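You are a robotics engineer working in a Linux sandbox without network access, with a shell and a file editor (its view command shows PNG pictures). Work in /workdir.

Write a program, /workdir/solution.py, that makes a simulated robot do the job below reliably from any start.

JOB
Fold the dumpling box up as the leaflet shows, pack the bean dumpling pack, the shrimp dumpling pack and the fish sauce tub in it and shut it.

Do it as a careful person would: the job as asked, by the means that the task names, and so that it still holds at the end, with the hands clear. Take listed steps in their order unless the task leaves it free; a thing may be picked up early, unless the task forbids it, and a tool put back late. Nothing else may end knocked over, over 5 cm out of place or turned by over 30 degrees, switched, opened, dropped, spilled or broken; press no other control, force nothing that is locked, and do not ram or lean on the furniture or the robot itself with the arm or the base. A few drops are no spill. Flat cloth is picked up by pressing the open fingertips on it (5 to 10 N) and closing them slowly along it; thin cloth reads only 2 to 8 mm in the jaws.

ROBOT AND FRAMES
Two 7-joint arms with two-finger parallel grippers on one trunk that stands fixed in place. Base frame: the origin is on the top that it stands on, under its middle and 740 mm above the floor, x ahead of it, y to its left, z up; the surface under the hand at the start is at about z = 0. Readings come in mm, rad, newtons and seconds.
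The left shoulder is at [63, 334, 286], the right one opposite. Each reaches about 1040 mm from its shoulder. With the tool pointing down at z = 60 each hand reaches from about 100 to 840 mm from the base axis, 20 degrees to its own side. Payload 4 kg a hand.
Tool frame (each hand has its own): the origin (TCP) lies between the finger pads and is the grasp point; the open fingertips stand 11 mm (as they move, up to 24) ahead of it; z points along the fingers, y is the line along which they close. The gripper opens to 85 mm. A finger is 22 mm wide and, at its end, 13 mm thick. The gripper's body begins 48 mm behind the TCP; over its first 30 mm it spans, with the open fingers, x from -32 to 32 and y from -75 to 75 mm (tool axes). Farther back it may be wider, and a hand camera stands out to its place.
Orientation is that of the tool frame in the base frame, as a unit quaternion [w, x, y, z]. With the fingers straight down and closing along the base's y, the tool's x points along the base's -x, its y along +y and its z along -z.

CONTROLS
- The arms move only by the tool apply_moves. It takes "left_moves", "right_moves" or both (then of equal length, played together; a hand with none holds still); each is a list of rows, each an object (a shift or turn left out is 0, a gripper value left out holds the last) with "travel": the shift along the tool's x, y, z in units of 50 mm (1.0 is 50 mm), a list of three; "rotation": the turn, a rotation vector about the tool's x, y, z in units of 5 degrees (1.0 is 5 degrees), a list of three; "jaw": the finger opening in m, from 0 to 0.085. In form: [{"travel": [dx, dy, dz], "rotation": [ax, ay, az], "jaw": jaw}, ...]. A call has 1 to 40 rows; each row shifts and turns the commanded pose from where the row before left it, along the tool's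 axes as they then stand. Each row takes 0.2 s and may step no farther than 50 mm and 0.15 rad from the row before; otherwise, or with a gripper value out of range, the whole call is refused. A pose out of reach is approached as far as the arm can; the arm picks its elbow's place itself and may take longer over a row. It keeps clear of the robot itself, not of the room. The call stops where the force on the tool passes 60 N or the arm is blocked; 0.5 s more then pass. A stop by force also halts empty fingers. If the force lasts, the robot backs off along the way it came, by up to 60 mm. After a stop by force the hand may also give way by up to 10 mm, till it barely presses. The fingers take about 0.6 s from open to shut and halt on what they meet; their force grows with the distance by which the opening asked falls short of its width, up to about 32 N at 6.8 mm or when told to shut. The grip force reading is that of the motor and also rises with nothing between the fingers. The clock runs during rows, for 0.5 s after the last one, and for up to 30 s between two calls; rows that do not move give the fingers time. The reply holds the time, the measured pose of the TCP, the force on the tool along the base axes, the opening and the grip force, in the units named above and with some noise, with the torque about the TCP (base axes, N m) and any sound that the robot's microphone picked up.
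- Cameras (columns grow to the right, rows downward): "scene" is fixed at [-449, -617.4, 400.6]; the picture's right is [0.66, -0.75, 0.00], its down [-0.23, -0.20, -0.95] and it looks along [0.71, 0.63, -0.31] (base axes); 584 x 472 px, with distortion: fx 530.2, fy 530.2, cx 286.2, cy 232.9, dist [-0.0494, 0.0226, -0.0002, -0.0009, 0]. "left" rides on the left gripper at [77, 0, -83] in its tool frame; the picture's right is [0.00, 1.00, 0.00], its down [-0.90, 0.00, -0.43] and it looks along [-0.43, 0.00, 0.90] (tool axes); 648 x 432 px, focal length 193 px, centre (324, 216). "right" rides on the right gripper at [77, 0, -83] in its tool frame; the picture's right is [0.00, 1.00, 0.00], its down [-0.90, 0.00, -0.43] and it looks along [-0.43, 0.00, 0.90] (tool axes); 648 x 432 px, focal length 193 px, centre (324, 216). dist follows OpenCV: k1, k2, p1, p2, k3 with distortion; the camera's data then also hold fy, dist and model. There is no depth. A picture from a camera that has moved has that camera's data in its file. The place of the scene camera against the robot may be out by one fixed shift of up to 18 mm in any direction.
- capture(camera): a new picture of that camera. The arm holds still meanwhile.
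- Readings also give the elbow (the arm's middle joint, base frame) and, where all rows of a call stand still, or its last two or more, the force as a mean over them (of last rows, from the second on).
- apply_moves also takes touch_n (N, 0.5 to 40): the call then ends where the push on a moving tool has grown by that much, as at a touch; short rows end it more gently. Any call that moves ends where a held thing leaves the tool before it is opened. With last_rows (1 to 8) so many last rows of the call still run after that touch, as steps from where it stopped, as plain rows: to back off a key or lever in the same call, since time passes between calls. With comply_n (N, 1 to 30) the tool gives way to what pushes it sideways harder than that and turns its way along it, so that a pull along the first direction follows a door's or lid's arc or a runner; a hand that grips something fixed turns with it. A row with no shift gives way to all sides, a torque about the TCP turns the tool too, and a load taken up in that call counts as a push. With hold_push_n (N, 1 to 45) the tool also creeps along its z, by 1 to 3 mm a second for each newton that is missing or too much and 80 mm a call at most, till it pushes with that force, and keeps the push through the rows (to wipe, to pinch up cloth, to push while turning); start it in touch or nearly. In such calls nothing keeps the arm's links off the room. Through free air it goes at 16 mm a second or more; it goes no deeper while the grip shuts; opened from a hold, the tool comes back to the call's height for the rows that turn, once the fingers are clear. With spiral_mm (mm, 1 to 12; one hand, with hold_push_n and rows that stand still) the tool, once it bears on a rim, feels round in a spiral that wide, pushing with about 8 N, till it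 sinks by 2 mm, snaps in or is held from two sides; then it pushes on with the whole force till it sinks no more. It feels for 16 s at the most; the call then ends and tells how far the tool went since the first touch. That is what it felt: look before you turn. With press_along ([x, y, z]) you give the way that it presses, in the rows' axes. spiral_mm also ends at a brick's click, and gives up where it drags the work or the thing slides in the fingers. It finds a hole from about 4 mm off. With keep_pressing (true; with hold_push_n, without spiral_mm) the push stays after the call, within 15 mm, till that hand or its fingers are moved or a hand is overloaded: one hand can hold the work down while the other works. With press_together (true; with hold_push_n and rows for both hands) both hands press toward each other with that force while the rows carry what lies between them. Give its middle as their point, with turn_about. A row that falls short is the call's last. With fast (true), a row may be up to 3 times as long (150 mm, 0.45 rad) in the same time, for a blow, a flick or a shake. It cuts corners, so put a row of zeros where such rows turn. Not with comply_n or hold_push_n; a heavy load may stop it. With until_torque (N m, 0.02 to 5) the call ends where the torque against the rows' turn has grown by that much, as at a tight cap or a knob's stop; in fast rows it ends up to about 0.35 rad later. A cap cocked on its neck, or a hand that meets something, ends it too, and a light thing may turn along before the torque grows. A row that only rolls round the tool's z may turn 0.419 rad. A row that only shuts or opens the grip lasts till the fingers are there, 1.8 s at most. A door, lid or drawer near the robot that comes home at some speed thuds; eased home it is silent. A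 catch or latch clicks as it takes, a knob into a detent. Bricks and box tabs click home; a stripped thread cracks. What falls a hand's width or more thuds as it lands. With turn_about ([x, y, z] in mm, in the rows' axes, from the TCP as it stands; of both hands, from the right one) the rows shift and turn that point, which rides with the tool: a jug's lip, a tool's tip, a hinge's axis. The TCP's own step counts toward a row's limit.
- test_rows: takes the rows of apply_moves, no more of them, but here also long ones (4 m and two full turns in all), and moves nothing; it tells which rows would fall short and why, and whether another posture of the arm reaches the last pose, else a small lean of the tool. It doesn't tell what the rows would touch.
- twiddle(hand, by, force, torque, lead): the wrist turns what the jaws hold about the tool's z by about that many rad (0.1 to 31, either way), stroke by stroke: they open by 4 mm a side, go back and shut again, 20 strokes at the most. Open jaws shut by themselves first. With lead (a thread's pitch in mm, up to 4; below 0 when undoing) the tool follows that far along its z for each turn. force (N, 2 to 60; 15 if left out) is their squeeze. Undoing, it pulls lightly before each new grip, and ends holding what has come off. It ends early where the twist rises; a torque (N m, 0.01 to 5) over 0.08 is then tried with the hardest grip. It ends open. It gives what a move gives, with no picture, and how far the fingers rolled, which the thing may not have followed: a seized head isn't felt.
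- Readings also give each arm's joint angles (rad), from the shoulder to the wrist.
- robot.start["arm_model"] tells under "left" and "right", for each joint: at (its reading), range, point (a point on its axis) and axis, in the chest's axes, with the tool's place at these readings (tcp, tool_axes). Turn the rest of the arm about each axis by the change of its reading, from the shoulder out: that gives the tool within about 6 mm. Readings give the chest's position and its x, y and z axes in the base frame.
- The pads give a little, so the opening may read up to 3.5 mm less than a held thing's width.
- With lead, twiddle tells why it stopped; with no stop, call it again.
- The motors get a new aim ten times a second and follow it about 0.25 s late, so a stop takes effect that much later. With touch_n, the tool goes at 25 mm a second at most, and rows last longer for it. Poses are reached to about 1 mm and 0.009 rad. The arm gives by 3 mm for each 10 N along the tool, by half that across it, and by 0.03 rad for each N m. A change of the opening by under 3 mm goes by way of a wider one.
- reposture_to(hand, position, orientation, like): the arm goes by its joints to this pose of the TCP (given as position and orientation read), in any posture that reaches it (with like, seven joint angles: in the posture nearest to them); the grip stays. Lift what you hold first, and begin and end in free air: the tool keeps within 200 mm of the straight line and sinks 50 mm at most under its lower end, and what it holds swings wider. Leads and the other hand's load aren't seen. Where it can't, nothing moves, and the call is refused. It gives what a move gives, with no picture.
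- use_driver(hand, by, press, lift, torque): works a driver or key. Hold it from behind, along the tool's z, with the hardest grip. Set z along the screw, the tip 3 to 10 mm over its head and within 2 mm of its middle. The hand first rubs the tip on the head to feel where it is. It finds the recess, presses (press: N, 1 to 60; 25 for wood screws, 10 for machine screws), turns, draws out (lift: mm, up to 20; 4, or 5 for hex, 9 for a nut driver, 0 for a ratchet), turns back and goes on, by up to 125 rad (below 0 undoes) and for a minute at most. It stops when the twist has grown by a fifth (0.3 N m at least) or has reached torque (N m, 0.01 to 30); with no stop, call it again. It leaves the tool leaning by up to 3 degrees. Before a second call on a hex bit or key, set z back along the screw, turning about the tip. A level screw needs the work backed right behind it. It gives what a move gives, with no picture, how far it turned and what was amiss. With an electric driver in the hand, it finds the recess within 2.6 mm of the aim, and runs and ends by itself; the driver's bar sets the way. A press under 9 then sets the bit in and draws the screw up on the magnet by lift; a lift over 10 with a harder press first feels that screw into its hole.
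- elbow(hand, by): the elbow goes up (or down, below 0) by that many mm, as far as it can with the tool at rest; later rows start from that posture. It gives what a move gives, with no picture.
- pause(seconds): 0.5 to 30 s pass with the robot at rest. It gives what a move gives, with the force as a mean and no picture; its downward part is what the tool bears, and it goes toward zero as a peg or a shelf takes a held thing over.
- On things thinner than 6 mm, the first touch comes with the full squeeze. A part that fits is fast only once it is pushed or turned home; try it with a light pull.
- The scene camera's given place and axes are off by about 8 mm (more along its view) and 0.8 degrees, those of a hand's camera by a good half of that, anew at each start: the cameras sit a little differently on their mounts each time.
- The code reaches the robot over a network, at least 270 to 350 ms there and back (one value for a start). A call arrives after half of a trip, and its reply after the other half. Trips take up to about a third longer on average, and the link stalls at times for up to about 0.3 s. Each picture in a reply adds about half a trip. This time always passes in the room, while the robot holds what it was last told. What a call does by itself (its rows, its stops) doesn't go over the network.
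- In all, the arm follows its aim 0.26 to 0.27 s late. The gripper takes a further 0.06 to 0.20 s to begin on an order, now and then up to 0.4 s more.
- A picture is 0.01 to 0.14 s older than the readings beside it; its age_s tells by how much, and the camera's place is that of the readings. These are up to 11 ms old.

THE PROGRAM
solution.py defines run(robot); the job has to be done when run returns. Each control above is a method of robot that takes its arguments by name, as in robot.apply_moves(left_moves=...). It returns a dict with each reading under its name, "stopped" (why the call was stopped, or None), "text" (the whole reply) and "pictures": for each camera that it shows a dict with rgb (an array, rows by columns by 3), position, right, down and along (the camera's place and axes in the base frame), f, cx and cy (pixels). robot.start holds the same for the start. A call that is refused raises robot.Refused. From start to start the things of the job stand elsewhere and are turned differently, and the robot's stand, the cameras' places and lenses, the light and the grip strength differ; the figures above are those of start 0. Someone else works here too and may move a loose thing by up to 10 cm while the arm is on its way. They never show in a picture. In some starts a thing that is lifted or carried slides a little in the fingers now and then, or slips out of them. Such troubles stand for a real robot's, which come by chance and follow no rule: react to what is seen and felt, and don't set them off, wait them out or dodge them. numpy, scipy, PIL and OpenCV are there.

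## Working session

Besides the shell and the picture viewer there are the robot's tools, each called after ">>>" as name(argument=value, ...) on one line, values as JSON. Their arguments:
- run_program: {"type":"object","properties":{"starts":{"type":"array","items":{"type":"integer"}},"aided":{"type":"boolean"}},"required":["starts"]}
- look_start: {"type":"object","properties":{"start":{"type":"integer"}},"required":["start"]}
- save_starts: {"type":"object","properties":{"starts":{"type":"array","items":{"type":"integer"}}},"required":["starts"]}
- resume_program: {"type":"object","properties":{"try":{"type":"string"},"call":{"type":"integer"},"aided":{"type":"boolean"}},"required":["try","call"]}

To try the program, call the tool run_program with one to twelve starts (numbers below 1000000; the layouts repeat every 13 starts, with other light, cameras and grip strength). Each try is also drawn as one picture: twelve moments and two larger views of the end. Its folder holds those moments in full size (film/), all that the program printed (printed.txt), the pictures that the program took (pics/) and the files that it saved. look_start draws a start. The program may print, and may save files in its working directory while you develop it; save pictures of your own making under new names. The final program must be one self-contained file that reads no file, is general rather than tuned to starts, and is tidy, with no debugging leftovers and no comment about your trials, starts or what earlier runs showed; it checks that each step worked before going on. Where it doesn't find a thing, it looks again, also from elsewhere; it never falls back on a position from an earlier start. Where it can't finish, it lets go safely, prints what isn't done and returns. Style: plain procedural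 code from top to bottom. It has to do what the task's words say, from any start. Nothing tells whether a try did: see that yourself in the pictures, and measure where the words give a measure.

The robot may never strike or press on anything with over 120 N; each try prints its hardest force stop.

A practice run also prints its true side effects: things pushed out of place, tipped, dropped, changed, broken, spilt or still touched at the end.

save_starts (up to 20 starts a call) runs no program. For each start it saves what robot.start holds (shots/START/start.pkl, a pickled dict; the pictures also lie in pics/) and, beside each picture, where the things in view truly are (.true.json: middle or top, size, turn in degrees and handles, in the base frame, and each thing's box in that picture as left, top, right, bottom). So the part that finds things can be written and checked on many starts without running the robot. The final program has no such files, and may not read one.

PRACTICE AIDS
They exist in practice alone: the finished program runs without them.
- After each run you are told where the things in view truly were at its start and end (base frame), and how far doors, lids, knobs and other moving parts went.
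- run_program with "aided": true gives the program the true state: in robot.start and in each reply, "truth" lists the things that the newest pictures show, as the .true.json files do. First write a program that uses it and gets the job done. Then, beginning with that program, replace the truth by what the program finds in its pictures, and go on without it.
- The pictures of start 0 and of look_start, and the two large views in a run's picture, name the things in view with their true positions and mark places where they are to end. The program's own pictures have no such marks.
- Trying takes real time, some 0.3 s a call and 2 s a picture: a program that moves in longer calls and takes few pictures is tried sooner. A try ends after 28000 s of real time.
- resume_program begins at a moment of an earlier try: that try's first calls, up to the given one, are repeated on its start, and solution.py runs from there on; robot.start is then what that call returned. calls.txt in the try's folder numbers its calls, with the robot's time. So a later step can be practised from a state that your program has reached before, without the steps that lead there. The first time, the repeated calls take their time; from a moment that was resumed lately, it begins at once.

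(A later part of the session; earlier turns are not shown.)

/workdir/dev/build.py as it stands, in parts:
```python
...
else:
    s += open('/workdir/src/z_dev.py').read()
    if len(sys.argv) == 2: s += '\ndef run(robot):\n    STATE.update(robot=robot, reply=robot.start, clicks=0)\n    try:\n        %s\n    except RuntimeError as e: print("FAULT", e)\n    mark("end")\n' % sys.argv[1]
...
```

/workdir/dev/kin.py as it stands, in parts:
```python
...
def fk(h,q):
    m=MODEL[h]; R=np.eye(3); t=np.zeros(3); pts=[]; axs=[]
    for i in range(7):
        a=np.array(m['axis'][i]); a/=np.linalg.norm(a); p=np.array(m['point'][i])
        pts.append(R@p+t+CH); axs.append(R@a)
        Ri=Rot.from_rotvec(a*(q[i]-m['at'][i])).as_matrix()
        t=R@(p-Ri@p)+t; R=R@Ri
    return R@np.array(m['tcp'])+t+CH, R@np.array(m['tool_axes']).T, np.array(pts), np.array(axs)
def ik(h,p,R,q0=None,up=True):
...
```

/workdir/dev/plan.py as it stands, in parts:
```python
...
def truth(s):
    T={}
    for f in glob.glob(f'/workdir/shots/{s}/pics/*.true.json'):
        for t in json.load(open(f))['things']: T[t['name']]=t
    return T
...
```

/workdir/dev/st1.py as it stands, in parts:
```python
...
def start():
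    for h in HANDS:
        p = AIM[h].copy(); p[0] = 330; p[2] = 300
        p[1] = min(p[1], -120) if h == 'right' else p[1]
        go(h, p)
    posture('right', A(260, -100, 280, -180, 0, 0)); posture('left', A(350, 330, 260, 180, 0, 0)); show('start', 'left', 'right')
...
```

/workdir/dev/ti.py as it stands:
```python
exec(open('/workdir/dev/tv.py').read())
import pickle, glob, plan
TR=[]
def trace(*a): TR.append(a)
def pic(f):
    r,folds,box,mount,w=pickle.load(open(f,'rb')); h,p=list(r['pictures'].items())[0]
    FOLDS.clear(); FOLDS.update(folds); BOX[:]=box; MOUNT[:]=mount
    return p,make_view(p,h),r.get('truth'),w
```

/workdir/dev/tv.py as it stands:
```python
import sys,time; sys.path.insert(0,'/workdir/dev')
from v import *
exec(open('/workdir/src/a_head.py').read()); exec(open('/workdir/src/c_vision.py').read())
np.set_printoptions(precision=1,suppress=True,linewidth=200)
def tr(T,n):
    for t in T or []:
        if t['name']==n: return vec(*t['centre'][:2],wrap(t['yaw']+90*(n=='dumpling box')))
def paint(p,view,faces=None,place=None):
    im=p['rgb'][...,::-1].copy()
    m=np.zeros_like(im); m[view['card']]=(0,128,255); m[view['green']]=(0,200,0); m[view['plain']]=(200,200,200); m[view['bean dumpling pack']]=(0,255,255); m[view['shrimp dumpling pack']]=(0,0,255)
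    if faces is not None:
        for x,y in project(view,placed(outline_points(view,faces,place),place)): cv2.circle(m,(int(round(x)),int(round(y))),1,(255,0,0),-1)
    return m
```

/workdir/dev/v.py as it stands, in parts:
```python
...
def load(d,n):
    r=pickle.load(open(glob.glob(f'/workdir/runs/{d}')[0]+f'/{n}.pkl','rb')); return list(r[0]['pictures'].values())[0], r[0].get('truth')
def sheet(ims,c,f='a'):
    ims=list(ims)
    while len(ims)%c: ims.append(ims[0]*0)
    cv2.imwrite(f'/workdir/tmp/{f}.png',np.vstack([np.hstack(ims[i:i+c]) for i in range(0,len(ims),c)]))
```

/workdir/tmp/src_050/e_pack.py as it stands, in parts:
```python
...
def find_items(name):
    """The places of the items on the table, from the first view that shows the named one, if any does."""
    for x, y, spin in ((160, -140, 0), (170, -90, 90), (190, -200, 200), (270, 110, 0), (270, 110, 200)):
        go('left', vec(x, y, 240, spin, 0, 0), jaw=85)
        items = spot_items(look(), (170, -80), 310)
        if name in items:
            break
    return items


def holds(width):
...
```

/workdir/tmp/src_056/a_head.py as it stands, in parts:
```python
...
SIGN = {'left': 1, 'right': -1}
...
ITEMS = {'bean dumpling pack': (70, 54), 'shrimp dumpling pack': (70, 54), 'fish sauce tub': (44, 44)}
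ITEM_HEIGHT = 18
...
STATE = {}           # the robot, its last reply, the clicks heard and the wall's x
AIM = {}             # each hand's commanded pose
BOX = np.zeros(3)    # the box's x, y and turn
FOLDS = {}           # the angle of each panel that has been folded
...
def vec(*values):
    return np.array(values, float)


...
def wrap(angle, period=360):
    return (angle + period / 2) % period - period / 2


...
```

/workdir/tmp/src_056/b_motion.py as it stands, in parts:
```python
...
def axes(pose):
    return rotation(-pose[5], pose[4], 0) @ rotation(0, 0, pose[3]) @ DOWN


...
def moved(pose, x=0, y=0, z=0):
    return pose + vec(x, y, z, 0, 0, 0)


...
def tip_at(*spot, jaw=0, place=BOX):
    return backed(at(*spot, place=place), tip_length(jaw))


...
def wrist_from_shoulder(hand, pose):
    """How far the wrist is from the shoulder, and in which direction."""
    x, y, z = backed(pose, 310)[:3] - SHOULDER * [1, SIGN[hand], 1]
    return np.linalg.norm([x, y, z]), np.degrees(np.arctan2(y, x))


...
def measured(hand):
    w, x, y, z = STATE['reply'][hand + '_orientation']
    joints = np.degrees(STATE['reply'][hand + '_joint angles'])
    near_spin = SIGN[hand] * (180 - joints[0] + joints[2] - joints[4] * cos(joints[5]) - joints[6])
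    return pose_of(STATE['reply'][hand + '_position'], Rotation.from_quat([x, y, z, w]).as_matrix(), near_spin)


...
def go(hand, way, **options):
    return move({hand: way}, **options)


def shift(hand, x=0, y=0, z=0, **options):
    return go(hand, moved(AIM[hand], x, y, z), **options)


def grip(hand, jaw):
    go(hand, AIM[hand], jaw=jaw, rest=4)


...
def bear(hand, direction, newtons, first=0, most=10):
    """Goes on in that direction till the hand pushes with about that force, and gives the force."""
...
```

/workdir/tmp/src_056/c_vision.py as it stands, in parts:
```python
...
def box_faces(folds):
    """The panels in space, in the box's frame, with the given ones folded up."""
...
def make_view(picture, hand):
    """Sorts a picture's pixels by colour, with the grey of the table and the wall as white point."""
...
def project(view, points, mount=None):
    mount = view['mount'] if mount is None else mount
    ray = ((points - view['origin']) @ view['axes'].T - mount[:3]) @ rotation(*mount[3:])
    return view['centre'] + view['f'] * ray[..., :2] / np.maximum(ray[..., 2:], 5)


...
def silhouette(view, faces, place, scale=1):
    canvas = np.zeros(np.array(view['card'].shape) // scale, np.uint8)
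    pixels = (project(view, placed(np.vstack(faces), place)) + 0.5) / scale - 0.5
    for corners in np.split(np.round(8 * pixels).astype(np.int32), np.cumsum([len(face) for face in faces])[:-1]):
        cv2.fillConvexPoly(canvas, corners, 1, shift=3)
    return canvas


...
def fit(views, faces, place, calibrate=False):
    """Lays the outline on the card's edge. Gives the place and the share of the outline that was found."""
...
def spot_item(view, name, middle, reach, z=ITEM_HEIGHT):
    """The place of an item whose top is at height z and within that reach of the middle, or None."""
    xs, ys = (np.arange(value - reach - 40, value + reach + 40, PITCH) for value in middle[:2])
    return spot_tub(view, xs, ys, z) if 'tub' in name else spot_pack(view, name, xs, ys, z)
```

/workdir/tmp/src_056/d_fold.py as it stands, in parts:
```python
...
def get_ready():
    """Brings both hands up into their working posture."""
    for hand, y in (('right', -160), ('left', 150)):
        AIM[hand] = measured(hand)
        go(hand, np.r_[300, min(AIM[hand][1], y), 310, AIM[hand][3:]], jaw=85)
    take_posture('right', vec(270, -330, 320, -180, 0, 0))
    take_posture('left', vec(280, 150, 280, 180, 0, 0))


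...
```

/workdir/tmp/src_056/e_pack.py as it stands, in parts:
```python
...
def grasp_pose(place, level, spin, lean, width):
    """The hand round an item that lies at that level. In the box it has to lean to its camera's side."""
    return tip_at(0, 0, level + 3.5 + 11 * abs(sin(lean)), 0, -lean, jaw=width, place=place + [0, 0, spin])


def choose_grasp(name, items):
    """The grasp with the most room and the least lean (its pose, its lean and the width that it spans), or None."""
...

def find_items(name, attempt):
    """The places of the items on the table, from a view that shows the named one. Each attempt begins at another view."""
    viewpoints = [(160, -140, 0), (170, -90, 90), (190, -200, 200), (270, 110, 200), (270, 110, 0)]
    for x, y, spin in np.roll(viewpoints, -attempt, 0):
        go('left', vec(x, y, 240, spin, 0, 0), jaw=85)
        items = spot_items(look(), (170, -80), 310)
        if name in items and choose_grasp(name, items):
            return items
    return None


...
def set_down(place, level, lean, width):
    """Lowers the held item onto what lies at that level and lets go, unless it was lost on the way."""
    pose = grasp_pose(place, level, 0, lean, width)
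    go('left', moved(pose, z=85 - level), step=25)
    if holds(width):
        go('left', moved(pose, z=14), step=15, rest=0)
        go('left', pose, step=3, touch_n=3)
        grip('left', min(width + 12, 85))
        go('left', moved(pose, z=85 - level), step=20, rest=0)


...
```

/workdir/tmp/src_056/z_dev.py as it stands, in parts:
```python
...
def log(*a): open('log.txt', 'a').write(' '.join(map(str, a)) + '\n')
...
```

```bash
cd /workdir && cat > tmp/feas2.py <<'EOF'
exec(open('/workdir/dev/ti.py').read())
exec(open('/workdir/src/b_motion.py').read())
exec(open('/workdir/src/e_pack.py').read())
FOLDS['front wall']=90
for w in (500,450):
    STATE['wall']=w; BOX[:]=w-54,345+1.1*(500-w),0
    for p in [(220,110),(300,140),(w-130,BOX[1]-175),(w-112,BOX[1]-140),(w-100,BOX[1]-125),(w-60,BOX[1]-125),(w-50,BOX[1]-160),(w-145,BOX[1]-40)]:
        out=''
        for n,yaws in (('bean dumpling pack',range(-90,90,20)),('fish sauce tub',[0])):
            for yaw in yaws:
                g=choose_grasp(n,{n:vec(*p,yaw)}); out+=' %3d/%d'%g[1:] if g else '   --  '
        print(w,p,out)
EOF
time python3 tmp/feas2.py
```

```text
500 (220, 110)    7/54   7/54   7/54   7/70  -7/54   7/54   7/54   7/54   7/54   7/44
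500 (300, 140)    7/54  -7/54  -7/54   7/70   7/70   7/70  13/54  13/54   7/54   7/44
500 (370, np.float64(170.0))   13/70   7/54   7/54  -7/54   7/54   7/54   7/70   7/70   7/70   7/44
500 (388, np.float64(205.0))    7/54   7/54  31/70   --     7/70   7/54  25/54  31/54  -7/54   7/44
500 (400, np.float64(220.0))    7/54   --    31/70   --     7/70  -7/70  25/54   --     --     7/44
500 (440, np.float64(220.0))    --     --     --     --     --     --     --     --     --     --  
500 (450, np.float64(185.0))    --     --     --     --     --    31/54   --     --     --     --  
500 (355, np.float64(305.0))    --    -7/70   --     --     --    -7/54   --     --     --    -7/44
450 (220, 110)    7/54  -7/54   --    -7/54  -7/54   7/70   --    -7/70  -7/70   7/44
450 (300, 140)    --     --    -7/54   --     --     --     --     --     --    31/44
450 (320, np.float64(225.0))    7/54   7/54  -7/54  -7/70   7/70   7/70  -7/70  -7/70   7/54   7/44
450 (338, np.float64(260.0))    7/54  -7/54   --     7/70   7/70   7/70  -7/70   --     7/54   7/44
450 (350, np.float64(275.0))    7/54   --     --     7/70   7/70  -7/70   --     7/54   7/54   7/44
450 (390, np.float64(275.0))    --     --     --     --     --     --     --     --     --     --  
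450 (400, np.float64(240.0))    --     --     --     --     --     --     --     --     --    13/44
450 (305, np.float64(360.0))    --    -7/70   --     --    -7/54   --     --     --     --     --  
real	0m38.308s
user	0m38.185s
sys	0m0.140s
```

```bash
cd /workdir && cat > tmp/feas2.py <<'EOF'
exec(open('/workdir/dev/ti.py').read())
exec(open('/workdir/src/b_motion.py').read())
exec(open('/workdir/src/e_pack.py').read())
FOLDS['front wall']=90
for w in (500,450):
    STATE['wall']=w; BOX[:]=w-54,345+1.1*(500-w),0
    C=[vec(180,-90,180),vec(220,110,230),vec(w-130,BOX[1]-175,320)]
    for p in [*np.linspace(C[0],C[1],5)[1:],*np.linspace(C[1],C[2],6)[1:]]:
        out=''
        for n,yaws in (('bean dumpling pack',p[2]+vec(-20,0,20,70,90,110)),('fish sauce tub',[0])):
            for yaw in yaws:
                g=choose_grasp(n,{n:vec(*p[:2],wrap(yaw,180))}); out+=' %3d/%d'%g[1:] if g else '   --  '
        print(w,p,out)
EOF
time python3 tmp/feas2.py
```

```text
500 [190.  -40.  192.5]    7/54   7/54   7/54   7/54   7/54   7/54   7/44
500 [200.  10. 205.]    7/54   7/54   7/54   7/54   7/54   7/54   7/44
500 [210.   60.  217.5]    7/54   7/54   7/54   7/70   7/70   7/70   7/44
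500 [220. 110. 230.]    7/54   7/54   7/54   7/54   7/70   7/54   7/44
500 [250. 122. 248.]    7/54   7/54   7/54   7/70  -7/54   7/54   7/44
500 [280. 134. 266.]    7/54   7/54  -7/54   7/70   7/70  -7/70   7/44
500 [310. 146. 284.]    7/54   7/54  -7/54   7/70   7/70   7/54   7/44
500 [340. 158. 302.]   13/54   7/54   7/70  13/70   7/70   7/54   7/44
500 [370. 170. 320.]    7/54   7/54   7/54   7/70   7/70   7/70   7/44
450 [190.  -40.  192.5]    7/54   7/54   7/54   7/70   7/70   7/70   7/44
450 [200.  10. 205.]    7/54   7/54   --     7/70  13/70   --     7/44
450 [210.   60.  217.5]    --     --    -7/70   --     --    -7/54   7/44
450 [220. 110. 230.]    --    -7/70  -7/70   --    -7/54  -7/54   7/44
450 [240. 133. 248.]   25/54   7/54   7/54  25/70   7/70   7/70   7/44
450 [260. 156. 266.]    7/54  -7/54   7/70   7/70  -7/54   7/54   7/44
450 [280. 179. 284.]   -7/70   7/70  -7/54  -7/54   7/54   7/54   7/44
450 [300. 202. 302.]    7/54  -7/54  -7/54   7/70  -7/70  -7/70   7/44
450 [320. 225. 320.]   -7/54  -7/54   7/70  -7/70  -7/70   7/54   7/44
real	0m27.565s
user	0m27.669s
sys	0m0.100s
```

>>> save_starts(starts=[1000,1001,1002,1003,1004,1005,1006,1007,1008,1009,1010,1011,1012,1013,1014,1015,1016,1017,1018,1019])

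```text
shots/1000: start.pkl, pics/000_scene.true.json, pics/000_right.true.json, pics/000_left.true.json
shots/1001: start.pkl, pics/000_scene.true.json, pics/000_right.true.json, pics/000_left.true.json
shots/1002: start.pkl, pics/000_scene.true.json, pics/000_right.true.json, pics/000_left.true.json
shots/1003: start.pkl, pics/000_scene.true.json, pics/000_right.true.json, pics/000_left.true.json
shots/1004: start.pkl, pics/000_scene.true.json, pics/000_right.true.json, pics/000_left.true.json
shots/1005: start.pkl, pics/000_scene.true.json, pics/000_right.true.json, pics/000_left.true.json
shots/1006: start.pkl, pics/000_scene.true.json, pics/000_right.true.json, pics/000_left.true.json
shots/1007: start.pkl, pics/000_scene.true.json, pics/000_right.true.json, pics/000_left.true.json
shots/1008: start.pkl, pics/000_scene.true.json, pics/000_right.true.json, pics/000_left.true.json
shots/1009: start.pkl, pics/000_scene.true.json, pics/000_right.true.json, pics/000_left.true.json
shots/1010: start.pkl, pics/000_scene.true.json, pics/000_right.true.json, pics/000_left.true.json
shots/1011: start.pkl, pics/000_scene.true.json, pics/000_right.true.json, pics/000_left.true.json
shots/1012: start.pkl, pics/000_scene.true.json, pics/000_right.true.json, pics/000_left.true.json
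shots/1013: start.pkl, pics/000_scene.true.json, pics/000_right.true.json, pics/000_left.true.json
shots/1014: start.pkl, pics/000_scene.true.json, pics/000_right.true.json, pics/000_left.true.json
shots/1015: start.pkl, pics/000_scene.true.json, pics/000_right.true.json, pics/000_left.true.json
shots/1016: start.pkl, pics/000_scene.true.json, pics/000_right.true.json, pics/000_left.true.json
shots/1017: start.pkl, pics/000_scene.true.json, pics/000_right.true.json, pics/000_left.true.json
shots/1018: start.pkl, pics/000_scene.true.json, pics/000_right.true.json, pics/000_left.true.json
shots/1019: start.pkl, pics/000_scene.true.json, pics/000_right.true.json, pics/000_left.true.json
```

```bash
cd /workdir && cat dev/v.py; cat tmp/t3.py
```

```text
import sys,glob,pickle,cv2,numpy as np
def load(d,n):
    r=pickle.load(open(glob.glob(f'/workdir/runs/{d}')[0]+f'/{n}.pkl','rb')); return list(r[0]['pictures'].values())[0], r[0].get('truth')
def sheet(ims,c,f='a'):
    ims=list(ims)
    while len(ims)%c: ims.append(ims[0]*0)
    cv2.imwrite(f'/workdir/tmp/{f}.png',np.vstack([np.hstack(ims[i:i+c]) for i in range(0,len(ims),c)]))
exec(open('/workdir/dev/ti.py').read())
from multiprocessing import Pool
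def one(f):
    p,view,truth,w=pic(f); STATE['wall']=450 if BOX[1]>380 else 500; out=[]
    if not any(k in w for k in('find_items','clear_blank','pick_up')): return []
    for n in ITEMS:
        t=tr(truth,n); TR.clear(); s=spot_item(view,n,(170,-80),310)
        if t is not None and t[1]>250: continue
        e=None if s is None or t is None else np.hypot(*(s-t)[:2])
        if (s is None)!=(t is None) or (e is not None and (e>4.5 or ('pack' in n and abs(wrap(s[2]-t[2],180))>5))): out.append((f[14:],w.split('/')[-1][:8],n[:4],s,t,'%.2f'%TR[0][2] if 'pack' in n else ''))
    return out
n=0
for o in Pool(8).map(one,sorted(glob.glob('/workdir/runs/05[05]*/p*.pkl'))):
    for l in o:
        if l[3] is not None or l[1]=='find_ite': print(*l)
        else: n+=1
print('missed in other views',n)
```

>>> save_starts(starts=[1020,1021,1022,1023,1024,1025,1026,1027,1028,1029,1030,1031,1032,1033,1034,1035,1036,1037,1038,1039])

```text
shots/1020: start.pkl, pics/000_scene.true.json, pics/000_right.true.json, pics/000_left.true.json
shots/1021: start.pkl, pics/000_scene.true.json, pics/000_right.true.json, pics/000_left.true.json
shots/1022: start.pkl, pics/000_scene.true.json, pics/000_right.true.json, pics/000_left.true.json
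shots/1023: start.pkl, pics/000_scene.true.json, pics/000_right.true.json, pics/000_left.true.json
shots/1024: start.pkl, pics/000_scene.true.json, pics/000_right.true.json, pics/000_left.true.json
shots/1025: start.pkl, pics/000_scene.true.json, pics/000_right.true.json, pics/000_left.true.json
shots/1026: start.pkl, pics/000_scene.true.json, pics/000_right.true.json, pics/000_left.true.json
shots/1027: start.pkl, pics/000_scene.true.json, pics/000_right.true.json, pics/000_left.true.json
shots/1028: start.pkl, pics/000_scene.true.json, pics/000_right.true.json, pics/000_left.true.json
shots/1029: start.pkl, pics/000_scene.true.json, pics/000_right.true.json, pics/000_left.true.json
shots/1030: start.pkl, pics/000_scene.true.json, pics/000_right.true.json, pics/000_left.true.json
shots/1031: start.pkl, pics/000_scene.true.json, pics/000_right.true.json, pics/000_left.true.json
shots/1032: start.pkl, pics/000_scene.true.json, pics/000_right.true.json, pics/000_left.true.json
shots/1033: start.pkl, pics/000_scene.true.json, pics/000_right.true.json, pics/000_left.true.json
shots/1034: start.pkl, pics/000_scene.true.json, pics/000_right.true.json, pics/000_left.true.json
shots/1035: start.pkl, pics/000_scene.true.json, pics/000_right.true.json, pics/000_left.true.json
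shots/1036: start.pkl, pics/000_scene.true.json, pics/000_right.true.json, pics/000_left.true.json
shots/1037: start.pkl, pics/000_scene.true.json, pics/000_right.true.json, pics/000_left.true.json
shots/1038: start.pkl, pics/000_scene.true.json, pics/000_right.true.json, pics/000_left.true.json
shots/1039: start.pkl, pics/000_scene.true.json, pics/000_right.true.json, pics/000_left.true.json
```

>>> save_starts(starts=[1040,1041,1042,1043,1044,1045,1046,1047,1048,1049,1050,1051,1052,1053,1054,1055,1056,1057,1058,1059])

```text
shots/1040: start.pkl, pics/000_scene.true.json, pics/000_right.true.json, pics/000_left.true.json
shots/1041: start.pkl, pics/000_scene.true.json, pics/000_right.true.json, pics/000_left.true.json
shots/1042: start.pkl, pics/000_scene.true.json, pics/000_right.true.json, pics/000_left.true.json
shots/1043: start.pkl, pics/000_scene.true.json, pics/000_right.true.json, pics/000_left.true.json
shots/1044: start.pkl, pics/000_scene.true.json, pics/000_right.true.json, pics/000_left.true.json
shots/1045: start.pkl, pics/000_scene.true.json, pics/000_right.true.json, pics/000_left.true.json
shots/1046: start.pkl, pics/000_scene.true.json, pics/000_right.true.json, pics/000_left.true.json
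shots/1047: start.pkl, pics/000_scene.true.json, pics/000_right.true.json, pics/000_left.true.json
shots/1048: start.pkl, pics/000_scene.true.json, pics/000_right.true.json, pics/000_left.true.json
shots/1049: start.pkl, pics/000_scene.true.json, pics/000_right.true.json, pics/000_left.true.json
shots/1050: start.pkl, pics/000_scene.true.json, pics/000_right.true.json, pics/000_left.true.json
shots/1051: start.pkl, pics/000_scene.true.json, pics/000_right.true.json, pics/000_left.true.json
shots/1052: start.pkl, pics/000_scene.true.json, pics/000_right.true.json, pics/000_left.true.json
shots/1053: start.pkl, pics/000_scene.true.json, pics/000_right.true.json, pics/000_left.true.json
shots/1054: start.pkl, pics/000_scene.true.json, pics/000_right.true.json, pics/000_left.true.json
shots/1055: start.pkl, pics/000_scene.true.json, pics/000_right.true.json, pics/000_left.true.json
shots/1056: start.pkl, pics/000_scene.true.json, pics/000_right.true.json, pics/000_left.true.json
shots/1057: start.pkl, pics/000_scene.true.json, pics/000_right.true.json, pics/000_left.true.json
shots/1058: start.pkl, pics/000_scene.true.json, pics/000_right.true.json, pics/000_left.true.json
shots/1059: start.pkl, pics/000_scene.true.json, pics/000_right.true.json, pics/000_left.true.json
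```

>>> save_starts(starts=[1060,1061,1062,1063,1064,1065,1066,1067,1068,1069,1070,1071,1072,1073,1074,1075,1076,1077,1078,1079])

```text
shots/1060: start.pkl, pics/000_scene.true.json, pics/000_right.true.json, pics/000_left.true.json
shots/1061: start.pkl, pics/000_scene.true.json, pics/000_right.true.json, pics/000_left.true.json
shots/1062: start.pkl, pics/000_scene.true.json, pics/000_right.true.json, pics/000_left.true.json
shots/1063: start.pkl, pics/000_scene.true.json, pics/000_right.true.json, pics/000_left.true.json
shots/1064: start.pkl, pics/000_scene.true.json, pics/000_right.true.json, pics/000_left.true.json
shots/1065: start.pkl, pics/000_scene.true.json, pics/000_right.true.json, pics/000_left.true.json
shots/1066: start.pkl, pics/000_scene.true.json, pics/000_right.true.json, pics/000_left.true.json
shots/1067: start.pkl, pics/000_scene.true.json, pics/000_right.true.json, pics/000_left.true.json
shots/1068: start.pkl, pics/000_scene.true.json, pics/000_right.true.json, pics/000_left.true.json
shots/1069: start.pkl, pics/000_scene.true.json, pics/000_right.true.json, pics/000_left.true.json
shots/1070: start.pkl, pics/000_scene.true.json, pics/000_right.true.json, pics/000_left.true.json
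shots/1071: start.pkl, pics/000_scene.true.json, pics/000_right.true.json, pics/000_left.true.json
shots/1072: start.pkl, pics/000_scene.true.json, pics/000_right.true.json, pics/000_left.true.json
start 1073: the simulator could not run this start; take another
shots/1074: start.pkl, pics/000_scene.true.json, pics/000_right.true.json, pics/000_left.true.json
shots/1075: start.pkl, pics/000_scene.true.json, pics/000_right.true.json, pics/000_left.true.json
shots/1076: start.pkl, pics/000_scene.true.json, pics/000_right.true.json, pics/000_left.true.json
shots/1077: start.pkl, pics/000_scene.true.json, pics/000_right.true.json, pics/000_left.true.json
shots/1078: start.pkl, pics/000_scene.true.json, pics/000_right.true.json, pics/000_left.true.json
shots/1079: start.pkl, pics/000_scene.true.json, pics/000_right.true.json, pics/000_left.true.json
```

>>> save_starts(starts=[1080,1081,1082,1083,1084,1085,1086,1087,1088,1089,1090,1091,1092,1093,1094,1095,1096,1097,1098,1099])

```text
shots/1080: start.pkl, pics/000_scene.true.json, pics/000_right.true.json, pics/000_left.true.json
shots/1081: start.pkl, pics/000_scene.true.json, pics/000_right.true.json, pics/000_left.true.json
shots/1082: start.pkl, pics/000_scene.true.json, pics/000_right.true.json, pics/000_left.true.json
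shots/1083: start.pkl, pics/000_scene.true.json, pics/000_right.true.json, pics/000_left.true.json
shots/1084: start.pkl, pics/000_scene.true.json, pics/000_right.true.json, pics/000_left.true.json
shots/1085: start.pkl, pics/000_scene.true.json, pics/000_right.true.json, pics/000_left.true.json
shots/1086: start.pkl, pics/000_scene.true.json, pics/000_right.true.json, pics/000_left.true.json
shots/1087: start.pkl, pics/000_scene.true.json, pics/000_right.true.json, pics/000_left.true.json
shots/1088: start.pkl, pics/000_scene.true.json, pics/000_right.true.json, pics/000_left.true.json
shots/1089: start.pkl, pics/000_scene.true.json, pics/000_right.true.json, pics/000_left.true.json
shots/1090: start.pkl, pics/000_scene.true.json, pics/000_right.true.json, pics/000_left.true.json
shots/1091: start.pkl, pics/000_scene.true.json, pics/000_right.true.json, pics/000_left.true.json
shots/1092: start.pkl, pics/000_scene.true.json, pics/000_right.true.json, pics/000_left.true.json
shots/1093: start.pkl, pics/000_scene.true.json, pics/000_right.true.json, pics/000_left.true.json
shots/1094: start.pkl, pics/000_scene.true.json, pics/000_right.true.json, pics/000_left.true.json
shots/1095: start.pkl, pics/000_scene.true.json, pics/000_right.true.json, pics/000_left.true.json
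shots/1096: start.pkl, pics/000_scene.true.json, pics/000_right.true.json, pics/000_left.true.json
shots/1097: start.pkl, pics/000_scene.true.json, pics/000_right.true.json, pics/000_left.true.json
shots/1098: start.pkl, pics/000_scene.true.json, pics/000_right.true.json, pics/000_left.true.json
shots/1099: start.pkl, pics/000_scene.true.json, pics/000_right.true.json, pics/000_left.true.json
```

```bash
cd /workdir && cat > tmp/t5.py <<'EOF'
exec(open('/workdir/dev/ti.py').read())
import json
from multiprocessing import Pool
def one(s):
    st=pickle.load(open(f'/workdir/shots/{s}/start.pkl','rb')); STATE['wall']=450 if s%13==2 else 500; T=plan.truth(s%13); out=[]
    b=T['dumpling box']; B=vec(*b['centre'][:2],wrap(b['yaw']+90))
    for h in ('left','right'):
        p=st['pictures'][h]; v=make_view(p,h); faces=box_faces({})
        sil=cv2.erode(silhouette(v,faces,B),np.ones((9,9)))>0; sil&=v['light']>0.3
        cov=v['card'][sil].mean() if sil.sum()>500 else np.nan
        g=p['rgb'].reshape(-1,3)[v['plain'].ravel()]
        row=[h[0],'rgb',np.median(g,0).astype(int),'card %.2f'%cov]
        if h=='left' and sil.sum()>500:
            pl,sh=fit([v],faces,B+[3,3,1]); row+=['fit',pl-B,'%.2f'%sh]
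        for n in ITEMS:
            t=vec(*T[n]['centre'][:2],T[n]['yaw']); px=project(v,vec(*t[:2],18)); TR.clear()
            inside=30<px[0]<618 and 25<px[1]<400
            sp=spot_item(v,n,(170,-80),310)
            if inside or sp is not None: row+=[n[:4],'MISS' if sp is None else '%.0f'%np.hypot(*(sp-t)[:2]), '(%.2f)'%TR[0][2 if 'pack' in n else 3]]
        out+=row+['|']
    return ' '.join(map(str,[s,'L%d'%(s%13)]+out))
R=Pool(8).map(one,sorted(range(1000,1100),key=lambda s:s%13)); open('/workdir/tmp/t5.txt','w').write('\n'.join(R))
EOF
time python3 tmp/t5.py; cut -c1-220 tmp/t5.txt | sed 's/  */ /g' | head -24
```

```text
multiprocessing.pool.RemoteTraceback: 
"""
Traceback (most recent call last):
  File "/workdir/tmp/t5.py", line 5, in one
    st=pickle.load(open(f'/workdir/shots/{s}/start.pkl','rb')); STATE['wall']=450 if s%13==2 else 500; T=plan.truth(s%13); out=[]
                   ~~~~^^^^^^^^^^^^^^^^^^^^^^^^^^^^^^^^^^^^^^
FileNotFoundError: [Errno 2] No such file or directory: '/workdir/shots/1073/start.pkl'
"""

The above exception was the direct cause of the following exception:

Traceback (most recent call last):
  File "/workdir/tmp/t5.py", line 22, in <module>
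    R=Pool(8).map(one,sorted(range(1000,1100),key=lambda s:s%13)); open('/workdir/tmp/t5.txt','w').write('\n'.join(R))
FileNotFoundError: [Errno 2] No such file or directory: '/workdir/shots/1073/start.pkl'

real	0m41.998s
user	1m15.291s
sys	0m4.499s
cut: tmp/t5.txt: No such file or directory
```

```bash
cd /workdir && sed -i 's/sorted(range(1000,1100),/sorted(set(range(1000,1100))-{1073},/' tmp/t5.py && python3 tmp/t5.py; cut -c1-220 tmp/t5.txt | sed 's/  */ /g' | awk 'NR%8==1'; python3 - <<'EOF'
import re,numpy as np
L=open('/workdir/tmp/t5.txt').read().split('\n')
rgb=np.array([[int(x) for x in m.split()] for l in L for m in re.findall(r'rgb \[([^\]]*)\]',l)])
print('bright',np.percentile(rgb.mean(1),[0,5,50,95,100]),'r/b',np.percentile(rgb[:,0]/rgb[:,2],[0,5,50,95,100]).round(2))
for h in 'lr':
    c=[(float(x),l.split()[0]) for l in L for x in re.findall(r' %s rgb \[[^\]]*\] card ([\d.]+)'%h,l)]; print(h,len(c),sorted(c)[:8])
from collections import defaultdict
D=defaultdict(list)
for l in L:
    for h,part in zip('lr',l.split('|')):
        for n,e,s in re.findall(r'(bean|shri|fish) (\w+) \(([\d.]+)\)',part): D[l.split()[1],h,n].append(e+'/'+s[1:] if n=='fish' else e)
for k in D:
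    if any(e.startswith('MISS') or int(e.split('/')[0])>9 for e in D[k]): print(k,*D[k])
EOF
```

```text
1027 L0 l rgb [120 114 112] card 0.98 fit [ 4.7 -5. 0.1] 0.99 bean 9 (0.74) shri 9 (0.50) | r rgb [145 137 125] card 0.73 |
1028 L1 l rgb [137 141 140] card 0.99 fit [-2.8 -0.4 -0.2] 0.98 bean 7 (0.75) fish 5 (0.23) | r rgb [154 156 155] card 0.99 bean 6 (1.00) fish 6 (0.28) |
1029 L2 l rgb [129 126 125] card 1.00 fit [-2.5 -2.1 0.5] 0.98 | r rgb [138 132 129] card 0.99 |
1030 L3 l rgb [149 149 146] card 0.96 fit [-0.1 2.8 -0.7] 0.85 bean 11 (0.50) fish 2 (0.30) | r rgb [144 139 136] card 0.94 bean 11 (0.82) fish 12 (0.30) |
1031 L4 l rgb [163 160 159] card 1.00 fit [-1.1 -4.7 -0.3] 0.94 shri 1 (0.97) fish 1 (0.27) | r rgb [129 132 132] card 0.99 shri 6 (1.00) |
1032 L5 l rgb [173 181 185] card 0.99 fit [-5.5 -3.1 0.3] 0.99 shri 4 (0.82) fish 11 (0.25) | r rgb [154 155 159] card 0.97 |
1033 L6 l rgb [127 125 120] card 0.98 fit [-4.9 -2.8 0.2] 0.99 bean 8 (0.87) shri 9 (0.99) fish 9 (0.26) | r rgb [140 139 136] card 0.98 |
1034 L7 l rgb [107 103 99] card 1.00 fit [ 1.6 -0.2 0.4] 0.99 shri 10 (0.47) fish 4 (0.24) | r rgb [148 144 138] card 1.00 fish 7 (0.28) |
1048 L8 l rgb [113 113 111] card 0.99 fit [-3. 8.5 -0.8] 0.73 | r rgb [115 110 105] card 0.99 |
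1062 L9 l rgb [106 106 111] card 0.99 fit [ 2.1 3.3 -0.6] 0.73 | r rgb [116 115 110] card 0.97 shri 10 (1.00) |
1063 L10 l rgb [139 137 132] card 0.98 fit [-9.3 -7.7 0.7] 0.81 fish 16 (0.27) | r rgb [140 132 124] card 0.99 fish 5 (0.30) |
1077 L11 l rgb [147 141 134] card 0.99 fit [ 2.2 -3. -0.2] 0.99 | r rgb [143 134 126] card 0.99 fish 5 (0.27) |
1091 L12 l rgb [117 110 100] card 1.00 fit [-5.6 2.7 0. ] 0.98 | r rgb [145 137 126] card 0.99 bean 2 (0.68) fish 7 (0.28) |
bright [ 93.33333333 112.18333333 139.83333333 169.43333333 184.33333333] r/b [0.89 0.95 1.04 1.17 1.25]
l 99 [(0.92, '1068'), (0.94, '1017'), (0.94, '1043'), (0.94, '1069'), (0.96, '1030'), (0.96, '1040'), (0.96, '1041'), (0.96, '1056')]
r 98 [(0.73, '1027'), (0.76, '1079'), (0.79, '1018'), (0.82, '1001'), (0.88, '1019'), (0.88, '1053'), (0.89, '1097'), (0.94, '1030')]
('L0', 'l', 'bean') 9 8 13 13 6 7 3 1
('L1', 'l', 'bean') 7 5 14 6 4 5 2 4
('L1', 'l', 'fish') 5/.23 7/.23 10/.25 6/.25 2/.23 5/.25 3/.25 6/.25
('L1', 'r', 'bean') 6 18 3 6 2 7 4
('L2', 'l', 'shri') 6 19 8 3
('L2', 'l', 'bean') 18 5
('L3', 'l', 'bean') 11 7
('L3', 'r', 'bean') 11 4 8 1 7 7
('L3', 'r', 'fish') 12/.30 3/.30 4/.30 8/.30 2/.30 5/.30 4/.30 6/.30
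('L4', 'l', 'shri') 1 10 4 4 4 2 5 5
('L4', 'l', 'fish') 1/.27 13/.25
('L5', 'l', 'fish') 11/.25 12/.23
('L5', 'r', 'shri') 11
('L5', 'r', 'fish') 11/.26
('L6', 'l', 'bean') 8 17 6 4 7
('L6', 'l', 'fish') 9/.26 11/.25 1/.25 4/.26 6/.26
('L7', 'l', 'shri') 10 4 10 11
('L7', 'r', 'shri') 16
('L9', 'l', 'shri') 3 11 10
('L9', 'r', 'shri') 4 5 10 7 11 2
('L10', 'l', 'shri') 15 6 6 6
('L10', 'l', 'fish') 12/.24 2/.24 6/.25 16/.27 4/.25 3/.27 5/.25
('L11', 'r', 'fish') 1/.27 11/.26 6/.25 3/.28 5/.27 9/.26 5/.27
('L12', 'l', 'bean') 10 9 6 7 17 6
('L12', 'l', 'fish') 7/.24 9/.25 7/.26 7/.26 10/.24 5/.26
('L12', 'r', 'bean') 1 1 16 2
('L12', 'r', 'fish') 1/.28 1/.29 2/.28 14/.28 10/.27 7/.28 2/.29
```

```bash
cd /workdir && cat > tmp/t6.py <<'EOF'
exec(open('/workdir/dev/ti.py').read())
exec(open('/workdir/src/b_motion.py').read())
R=[]
for s in sorted(set(range(1000,1100))-{1073}):
    st=pickle.load(open(f'/workdir/shots/{s}/start.pkl','rb')); STATE['reply']=st
    R.append(np.r_[s,measured('left'),measured('right'),st['chest position'],st['left_elbow'],st['right_elbow']])
R=np.array(R); print(R.min(0)); print(R.max(0)); print(np.median(R,0))
print(R[np.argsort(R[:,2]-R[:,8])[:5]])
ims=[]
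for s in (1027,1079):
    p=pickle.load(open(f'/workdir/shots/{s}/start.pkl','rb'))['pictures']['right']; v=make_view(p,'right'); ims+=[p['rgb'][...,::-1],paint(p,v)]
sheet(ims,2)
EOF
python3 tmp/t6.py
```

```text
[1000.   320.3    6.9  234.    -0.    -0.1   -0.   313.7 -443.3  233.6 -360.    -0.1   -0.1   -0.3   -0.2  285.5   62.8  203.   580.    77.4 -579.3  569.2]
[1099.   442.8  465.9  341.3  360.    -0.     0.1  443.3    3.1  341.5    0.     0.2    0.     0.2    0.3  286.   219.7  595.3  708.6  240.8  -76.2  706.9]
[1049.   374.9  144.2  319.1    0.     0.     0.   390.8 -212.8  323.8    0.     0.     0.     0.     0.   285.8  153.6  313.7  693.4  175.  -389.1  682.2]
[[1016.   349.3  139.9  326.5    0.    -0.    -0.   358.9 -112.7  341.     0.    -0.    -0.    -0.     0.2  285.8  109.5  329.5  706.1  124.9 -316.8  703.9]
 [1029.   329.2  181.8  244.5    0.    -0.    -0.   366.   -87.1  332.7    0.    -0.    -0.    -0.1   -0.1  285.9   99.9  337.9  706.2  140.8 -302.5  697.4]
 [1007.   364.7   92.4  333.6    0.    -0.    -0.   424.1 -177.8  294.5    0.    -0.    -0.    -0.1   -0.   285.8  137.8  304.8  699.   185.5 -362.4  686.8]
 [1003.   347.6  144.2  261.1    0.    -0.    -0.   353.5 -128.   341.2   -0.1   -0.    -0.     0.1   -0.1  285.7  131.3  331.8  700.2  112.  -318.4  702.5]
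 [1078.   371.    61.8  321.6    0.    -0.    -0.   406.9 -214.7  341.3   -0.1   -0.1   -0.1   -0.     0.   285.9  145.3  273.9  695.6  183.7 -435.9  673.6]]
```

View /workdir/tmp/a.png

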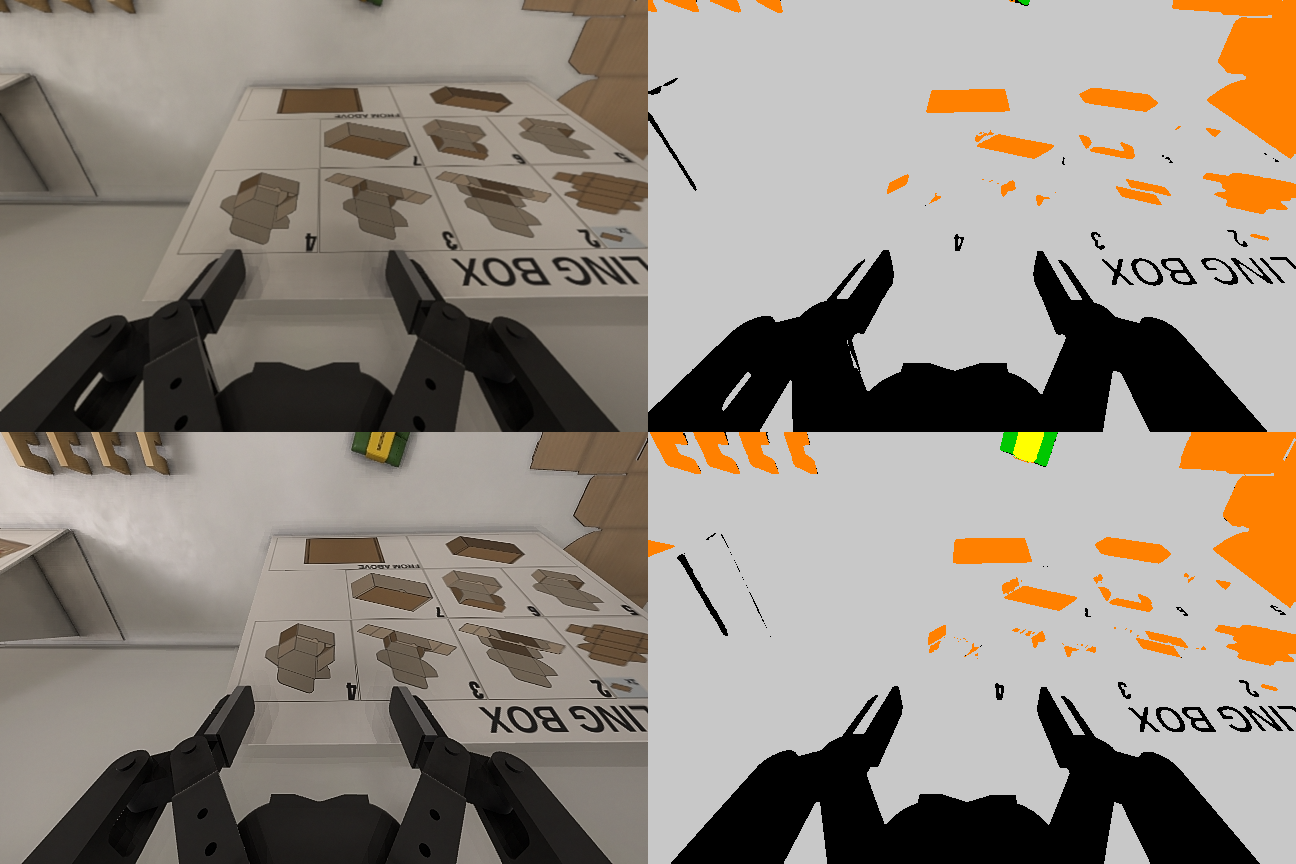

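```bash
cd /workdir && cat dev/kin.py | head -40; cat > tmp/t7.py <<'EOF'
import pickle,numpy as np,glob
np.set_printoptions(precision=0,suppress=True,linewidth=200)
for h in ('left','right'):
    J=[]
    for s in sorted(set(range(1000,1100))-{1073}):
        st=pickle.load(open(f'/workdir/shots/{s}/start.pkl','rb')); J.append(np.r_[s,np.degrees(st[h+'_joint angles']),st[h+'_position']])
    J=np.array(J); J=J[np.argsort(J[:,1])]; print(h); print(J[[0,1,2,10,25,40,50,60,75,88,96,97,98]])
EOF
python3 tmp/t7.py; for d in runs/05[56]_*; do head -8 $d/log.txt | grep -E "^#[1-4] " | awk '{printf "%s ", $2}'; echo -n " | "; done
```

```text
import numpy as np, pickle
from scipy.spatial.transform import Rotation as Rot
_st=pickle.load(open('/workdir/shots/0/start.pkl','rb'))
MODEL=_st['arm_model']; CH=np.array([0,0,285.7])
def fk(h,q):
    m=MODEL[h]; R=np.eye(3); t=np.zeros(3); pts=[]; axs=[]
    for i in range(7):
        a=np.array(m['axis'][i]); a/=np.linalg.norm(a); p=np.array(m['point'][i])
        pts.append(R@p+t+CH); axs.append(R@a)
        Ri=Rot.from_rotvec(a*(q[i]-m['at'][i])).as_matrix()
        t=R@(p-Ri@p)+t; R=R@Ri
    return R@np.array(m['tcp'])+t+CH, R@np.array(m['tool_axes']).T, np.array(pts), np.array(axs)
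def ik(h,p,R,q0=None,up=True):
    q=np.array(q0 if q0 is not None else {'left':[0.6,0.3,0,1.7,0,1.1,2.2],'right':[1.0,-0.3,0,1.7,0,1.1,0.6]}[h],float)
    if q0 is None and h=='right': q=np.array([1.2,0.4,0,2.0,0,0.7,2.0])
    for it in range(200):
        pp,RR,pts,axs=fk(h,q)
        e=np.r_[(p-pp)/300,Rot.from_matrix(R@RR.T).as_rotvec()]
        J=np.vstack([np.cross(axs,pp-pts).T/300,axs.T])
        if up: J=np.vstack([J,[0,0,.3,0,0,0,0]]); e=np.r_[e,-.3*q[2]]
        d=J.T@np.linalg.solve(J@J.T+1e-4*np.eye(len(e)),e)
        q+=d*min(1,0.3/np.abs(d).max()+1e-9)
        if np.abs(e).max()<1e-5: break
    return q,np.abs(e).max(),pts
left
[[1017.  -62.   29.  -86.  100.   30.   79.  151.  410.  357.  290.]
 [1043.  -62.   29.  -86.  100.   30.   79.  150.  412.  354.  292.]
 [1064.  -45.   26.  -85.  100.   27.   79.  134.  392.  240.  300.]
 [1088.   -8.   19.  -43.   93.   14.   73.  143.  428.  168.  284.]
 [1098.   -3.   21.  -38.   95.   14.   69.  142.  433.  156.  258.]
 [1081.   17.    1.  -10.  113.    0.   66.  153.  320.  197.  268.]
 [1067.   20.   11.  -20.   89.    4.   81.  139.  362.  100.  341.]
 [1027.   23.   13.  -20.   87.    4.   81.  137.  367.   82.  341.]
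 [1005.   33.   18.  -10.   99.    3.   63.  136.  371.   65.  234.]
 [1032.   45.   19.   -1.   78.    0.   83.  134.  376.    7.  333.]
 [1090.  119.  -47.   69.   98.   44.   99.  130.  412.  354.  321.]
 [1025.  119.  -45.   70.   95.   42.  100.  133.  416.  350.  341.]
 [1021.  134.  -32.   82.   95.   32.   90.  127.  403.  222.  341.]]
right
[[1071. -129.  -43.  -76.  102.  -42.   91. -123.  411. -356.  281.]
 [1045. -128.  -45.  -74.   94.  -44.   98. -128.  433. -329.  310.]
 [1027. -128.  -46.  -78.  100.  -45.   92. -126.  431. -331.  269.]
 [1052.  -41.   21.  -72.  107.   22.   67.  142.  388. -247.  252.]
 [1010.  -25.   20.  -64.   88.   18.   84.  140.  417. -193.  341.]
 [1028.    1.    3.  -25.  119.    1.   59.  153.  314. -208.  234.]
 [1074.   17.   10.  -23.   90.    4.   81.  140.  360. -108.  341.]
 [1038.   37.   16.   -7.   85.    2.   79.  136.  374.  -44.  321.]
 [1014.  113.  -33.   67.  103.   30.   91.  131.  355. -292.  341.]
 [1031.  122.  -32.   75.  102.   31.   87.  129.  377. -263.  324.]
 [1002.  126.  -32.   77.   98.   31.   90.  128.  388. -248.  341.]
 [1024.  127.  -32.   78.   97.   31.   90.  128.  390. -244.  341.]
 [1040.  127.  -32.   78.   97.   31.   90.  128.  390. -244.  341.]]
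t2 t4 t12 t21  | t2 t4 t12 t22  | t2 t4 t12 t22  | t2 t4 t13 t21  | t2 t4 t11 t21  | t2 t4 t11 t20  | t2 t5 t13 t23  | t2 t4 t12 t22  | t2 t4 t13 t21  | t2 t5 t13 t23  | t2 t4 t13 t22  | t2 t4 t12 t22  | t2 t4 t14 t24  | t2 t3 t12 t22  | t2 t6 t15 t23  | t2 t4 t12 t21  | t2 t4 t12 t21  | t2 t4 t13 t23  | t2 t5 t13 t24  | t2 t4 t12 t23  | t2 t4 t13 t23  | t2 t4 t11 t20  | t2 t4 t12 t21  | t3 t5 t14 t24  | 
```

```bash
cd /workdir && cat > tmp/t8.py <<'EOF'
exec(open('/workdir/dev/ti.py').read())
exec(open('/workdir/src/b_motion.py').read())
import kin
out=[]
for s in [*range(13),*sorted(set(range(1000,1100))-{1073})]:
    st=pickle.load(open(f'/workdir/shots/{s}/start.pkl','rb')); STATE['reply']=st; wall=450 if s%13==2 else 500
    for h,y,goal in (('right',-160,vec(270,-330,320,-180,0,0)),('left',150,vec(280,150,280,180,0,0))):
        q=np.array(st[h+'_joint angles']); p=measured(h); e=np.r_[300,min(p[1],y),310,p[3:]]
        for t in np.linspace(0,1,8): q=kin.ik(h,(p+t*(e-p))[:3],axes(e),q,up=False)[0]
        heading=wrist_from_shoulder(h,goal)[1]
        like=np.radians([-SIGN[h]*heading,23,0,103,0,52,180-SIGN[h]*(goal[3]-heading)])
        g=kin.ik(h,goal[:3],axes(goal),like)[0]
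        P=[kin.fk(h,q+t*(g-q)) for t in np.linspace(0,1,21)]; T=np.array([a[0] for a in P]); W=np.array([a[2][3:].max(0) for a in P])
        out.append((round(T[:,0].max()-wall),s,h,np.degrees(q).round()[[0,1,2,6]],T.min(0).round(),T.max(0).round(),round(W[:,0].max())))
for o in sorted(out,key=lambda o:-o[0])[:8]: print(*o)
print()
for o in sorted(out,key=lambda o:o[4][2])[:6]: print(*o)
print()
for o in sorted(out,key=lambda o:o[4][0])[:4]: print(*o)
EOF
python3 tmp/t8.py
```

```text
-146 2 right [ 14.  -1. -20. 145.] [ 270. -330.  310.] [ 304. -160.  320.] 304
-146 1003 right [ 17.  -1. -18. 145.] [ 270. -330.  310.] [ 304. -160.  320.] 304
-146 1016 right [ 12.  -1. -23. 145.] [ 270. -330.  310.] [ 304. -160.  320.] 304
-146 1029 right [ 16.  -1. -18. 145.] [ 270. -330.  310.] [ 304. -160.  320.] 304
-146 1042 right [ -2.  -0. -36. 146.] [ 270. -330.  310.] [ 304. -160.  320.] 303
-146 1055 right [  9.  -0. -25. 145.] [ 270. -330.  310.] [ 304. -160.  320.] 304
-146 1068 right [ 14.  -1. -21. 145.] [ 270. -330.  310.] [ 304. -160.  320.] 304
-146 1081 right [  2.  -0. -32. 146.] [ 270. -330.  310.] [ 304. -160.  320.] 303

-200 11 left [ 117.   25.  111. -180.] [280. 150. 250.] [300. 165. 310.] 353
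-150 1094 left [ 119.   22.  110. -184.] [280. 150. 254.] [300. 162. 310.] 346
-200 1074 left [-38.  21. -96. 117.] [279. 149. 262.] [300. 154. 310.] 306
-200 1018 right [  93.   20.  131. -137.] [ 270. -383.  265.] [ 300. -330.  320.] 357
-200 1032 right [  81.   22.  127. -129.] [ 270. -408.  265.] [ 300. -330.  320.] 354
-200 1064 left [-39.  16. -92. 123.] [280. 150. 268.] [300. 153. 310.] 304

-200 1045 right [-108.  -42.  -53. -119.] [ 246. -332.  310.] [ 300. -314.  354.] 300
-200 1057 right [-107.  -41.  -53. -121.] [ 247. -331.  310.] [ 300. -311.  354.] 301
-200 1027 right [-107.  -40.  -53. -121.] [ 249. -332.  310.] [ 300. -317.  352.] 300
-200 1071 right [-111.  -39.  -54. -117.] [ 252. -355.  310.] [ 300. -330.  351.] 300
```

```bash
cd /workdir && python3 - <<'EOF'
import re
p='src/e_pack.py'; s=open(p).read()
s=s.replace('''def find_items(name, attempt):''','''def slide_item(place, goal, top):
    """Slides an item toward the goal with the fingertips on its top."""
    def on_top(x, y):
        lean = np.interp(STATE['wall'] - x, [20, 110], [-18, 0]), np.interp(y, [-300, 100], [20, -12])
        return tip_at(x, y, top, 260, *lean, place=np.zeros(3))

    way = goal - place[:2]
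    start, end = on_top(*place[:2]), on_top(*place[:2] + way * min(1, 80 / np.linalg.norm(way)))
    go('left', [moved(start, z=190 - top), moved(start, z=20)], jaw=0)
    go('left', start, step=6, touch_n=3)
    bear('left', (0, 0, -1), 4, 1, 8)
    go('left', moved(end, z=AIM['left'][2] - start[2]), step=10, touch_n=10)
    shift('left', z=190 - top)


def find_items(name, attempt):''')
s=s.replace('''        if name in items and choose_grasp(name, items):
            return items
''','''        if name in items:
            if choose_grasp(name, items):
                return items
            slide_item(items[name], vec(150, np.clip(items[name][1] - 60, -150, 120)), ITEM_HEIGHT)
''')
s=s.replace('''    """The places of the items on the table, from a view that shows the named one. Each attempt begins at another view."""
''','''    """The places of the items on the table, from a view that shows the named one. Each attempt begins at another view.

    Where there is no room for the jaws round that item, it is first slid toward the open table.
    """
''')
s=s.replace("go('left', moved(pose, z=85 - level), step=25)\n","go('left', moved(pose, z=85 - level))\n")
open(p,'w').write(s)
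p='src/d_fold.py'; s=open(p).read()
s=s.replace("""        go(hand, np.r_[300, min(AIM[hand][1], y), 310, AIM[hand][3:]], jaw=85)
""","""        go(hand, [np.r_[300, side, 310, AIM[hand][3:]] for side in (AIM[hand][1], min(AIM[hand][1], y))], jaw=85)
""")
open(p,'w').write(s)
open('src/z_dev.py','a').write('''def drops(*F):
    F = list(F); real = set_down
    def fake(place, level, lean, width):
        f = F.pop(0) if F and place[0] > 300 else None
        if f is None: return real(place, level, lean, width)
        end = moved(grasp_pose(place, level, 0, lean, width), z=85 - level)
        go('left', AIM['left'] + f * (end - AIM['left'])); log('DROP', f); grip('left', width + 6); go('left', end)
    globals()['set_down'] = fake
''')
EOF
grep MARK runs/056_start27/log.txt | tail -5; python3 dev/build.py 056_start27 206 "drops(0.3, 0.45, 0.8, 0.55, None, 0.45, 0.8); pack_items()"
```

```text
MARK 153 fold_sides
MARK 206 pack_items
MARK 269 crease_wings
MARK 302 crease_tuck_flap
MARK 311 shut_lid
056_start27 ['206 498.8 s capture\n']
```

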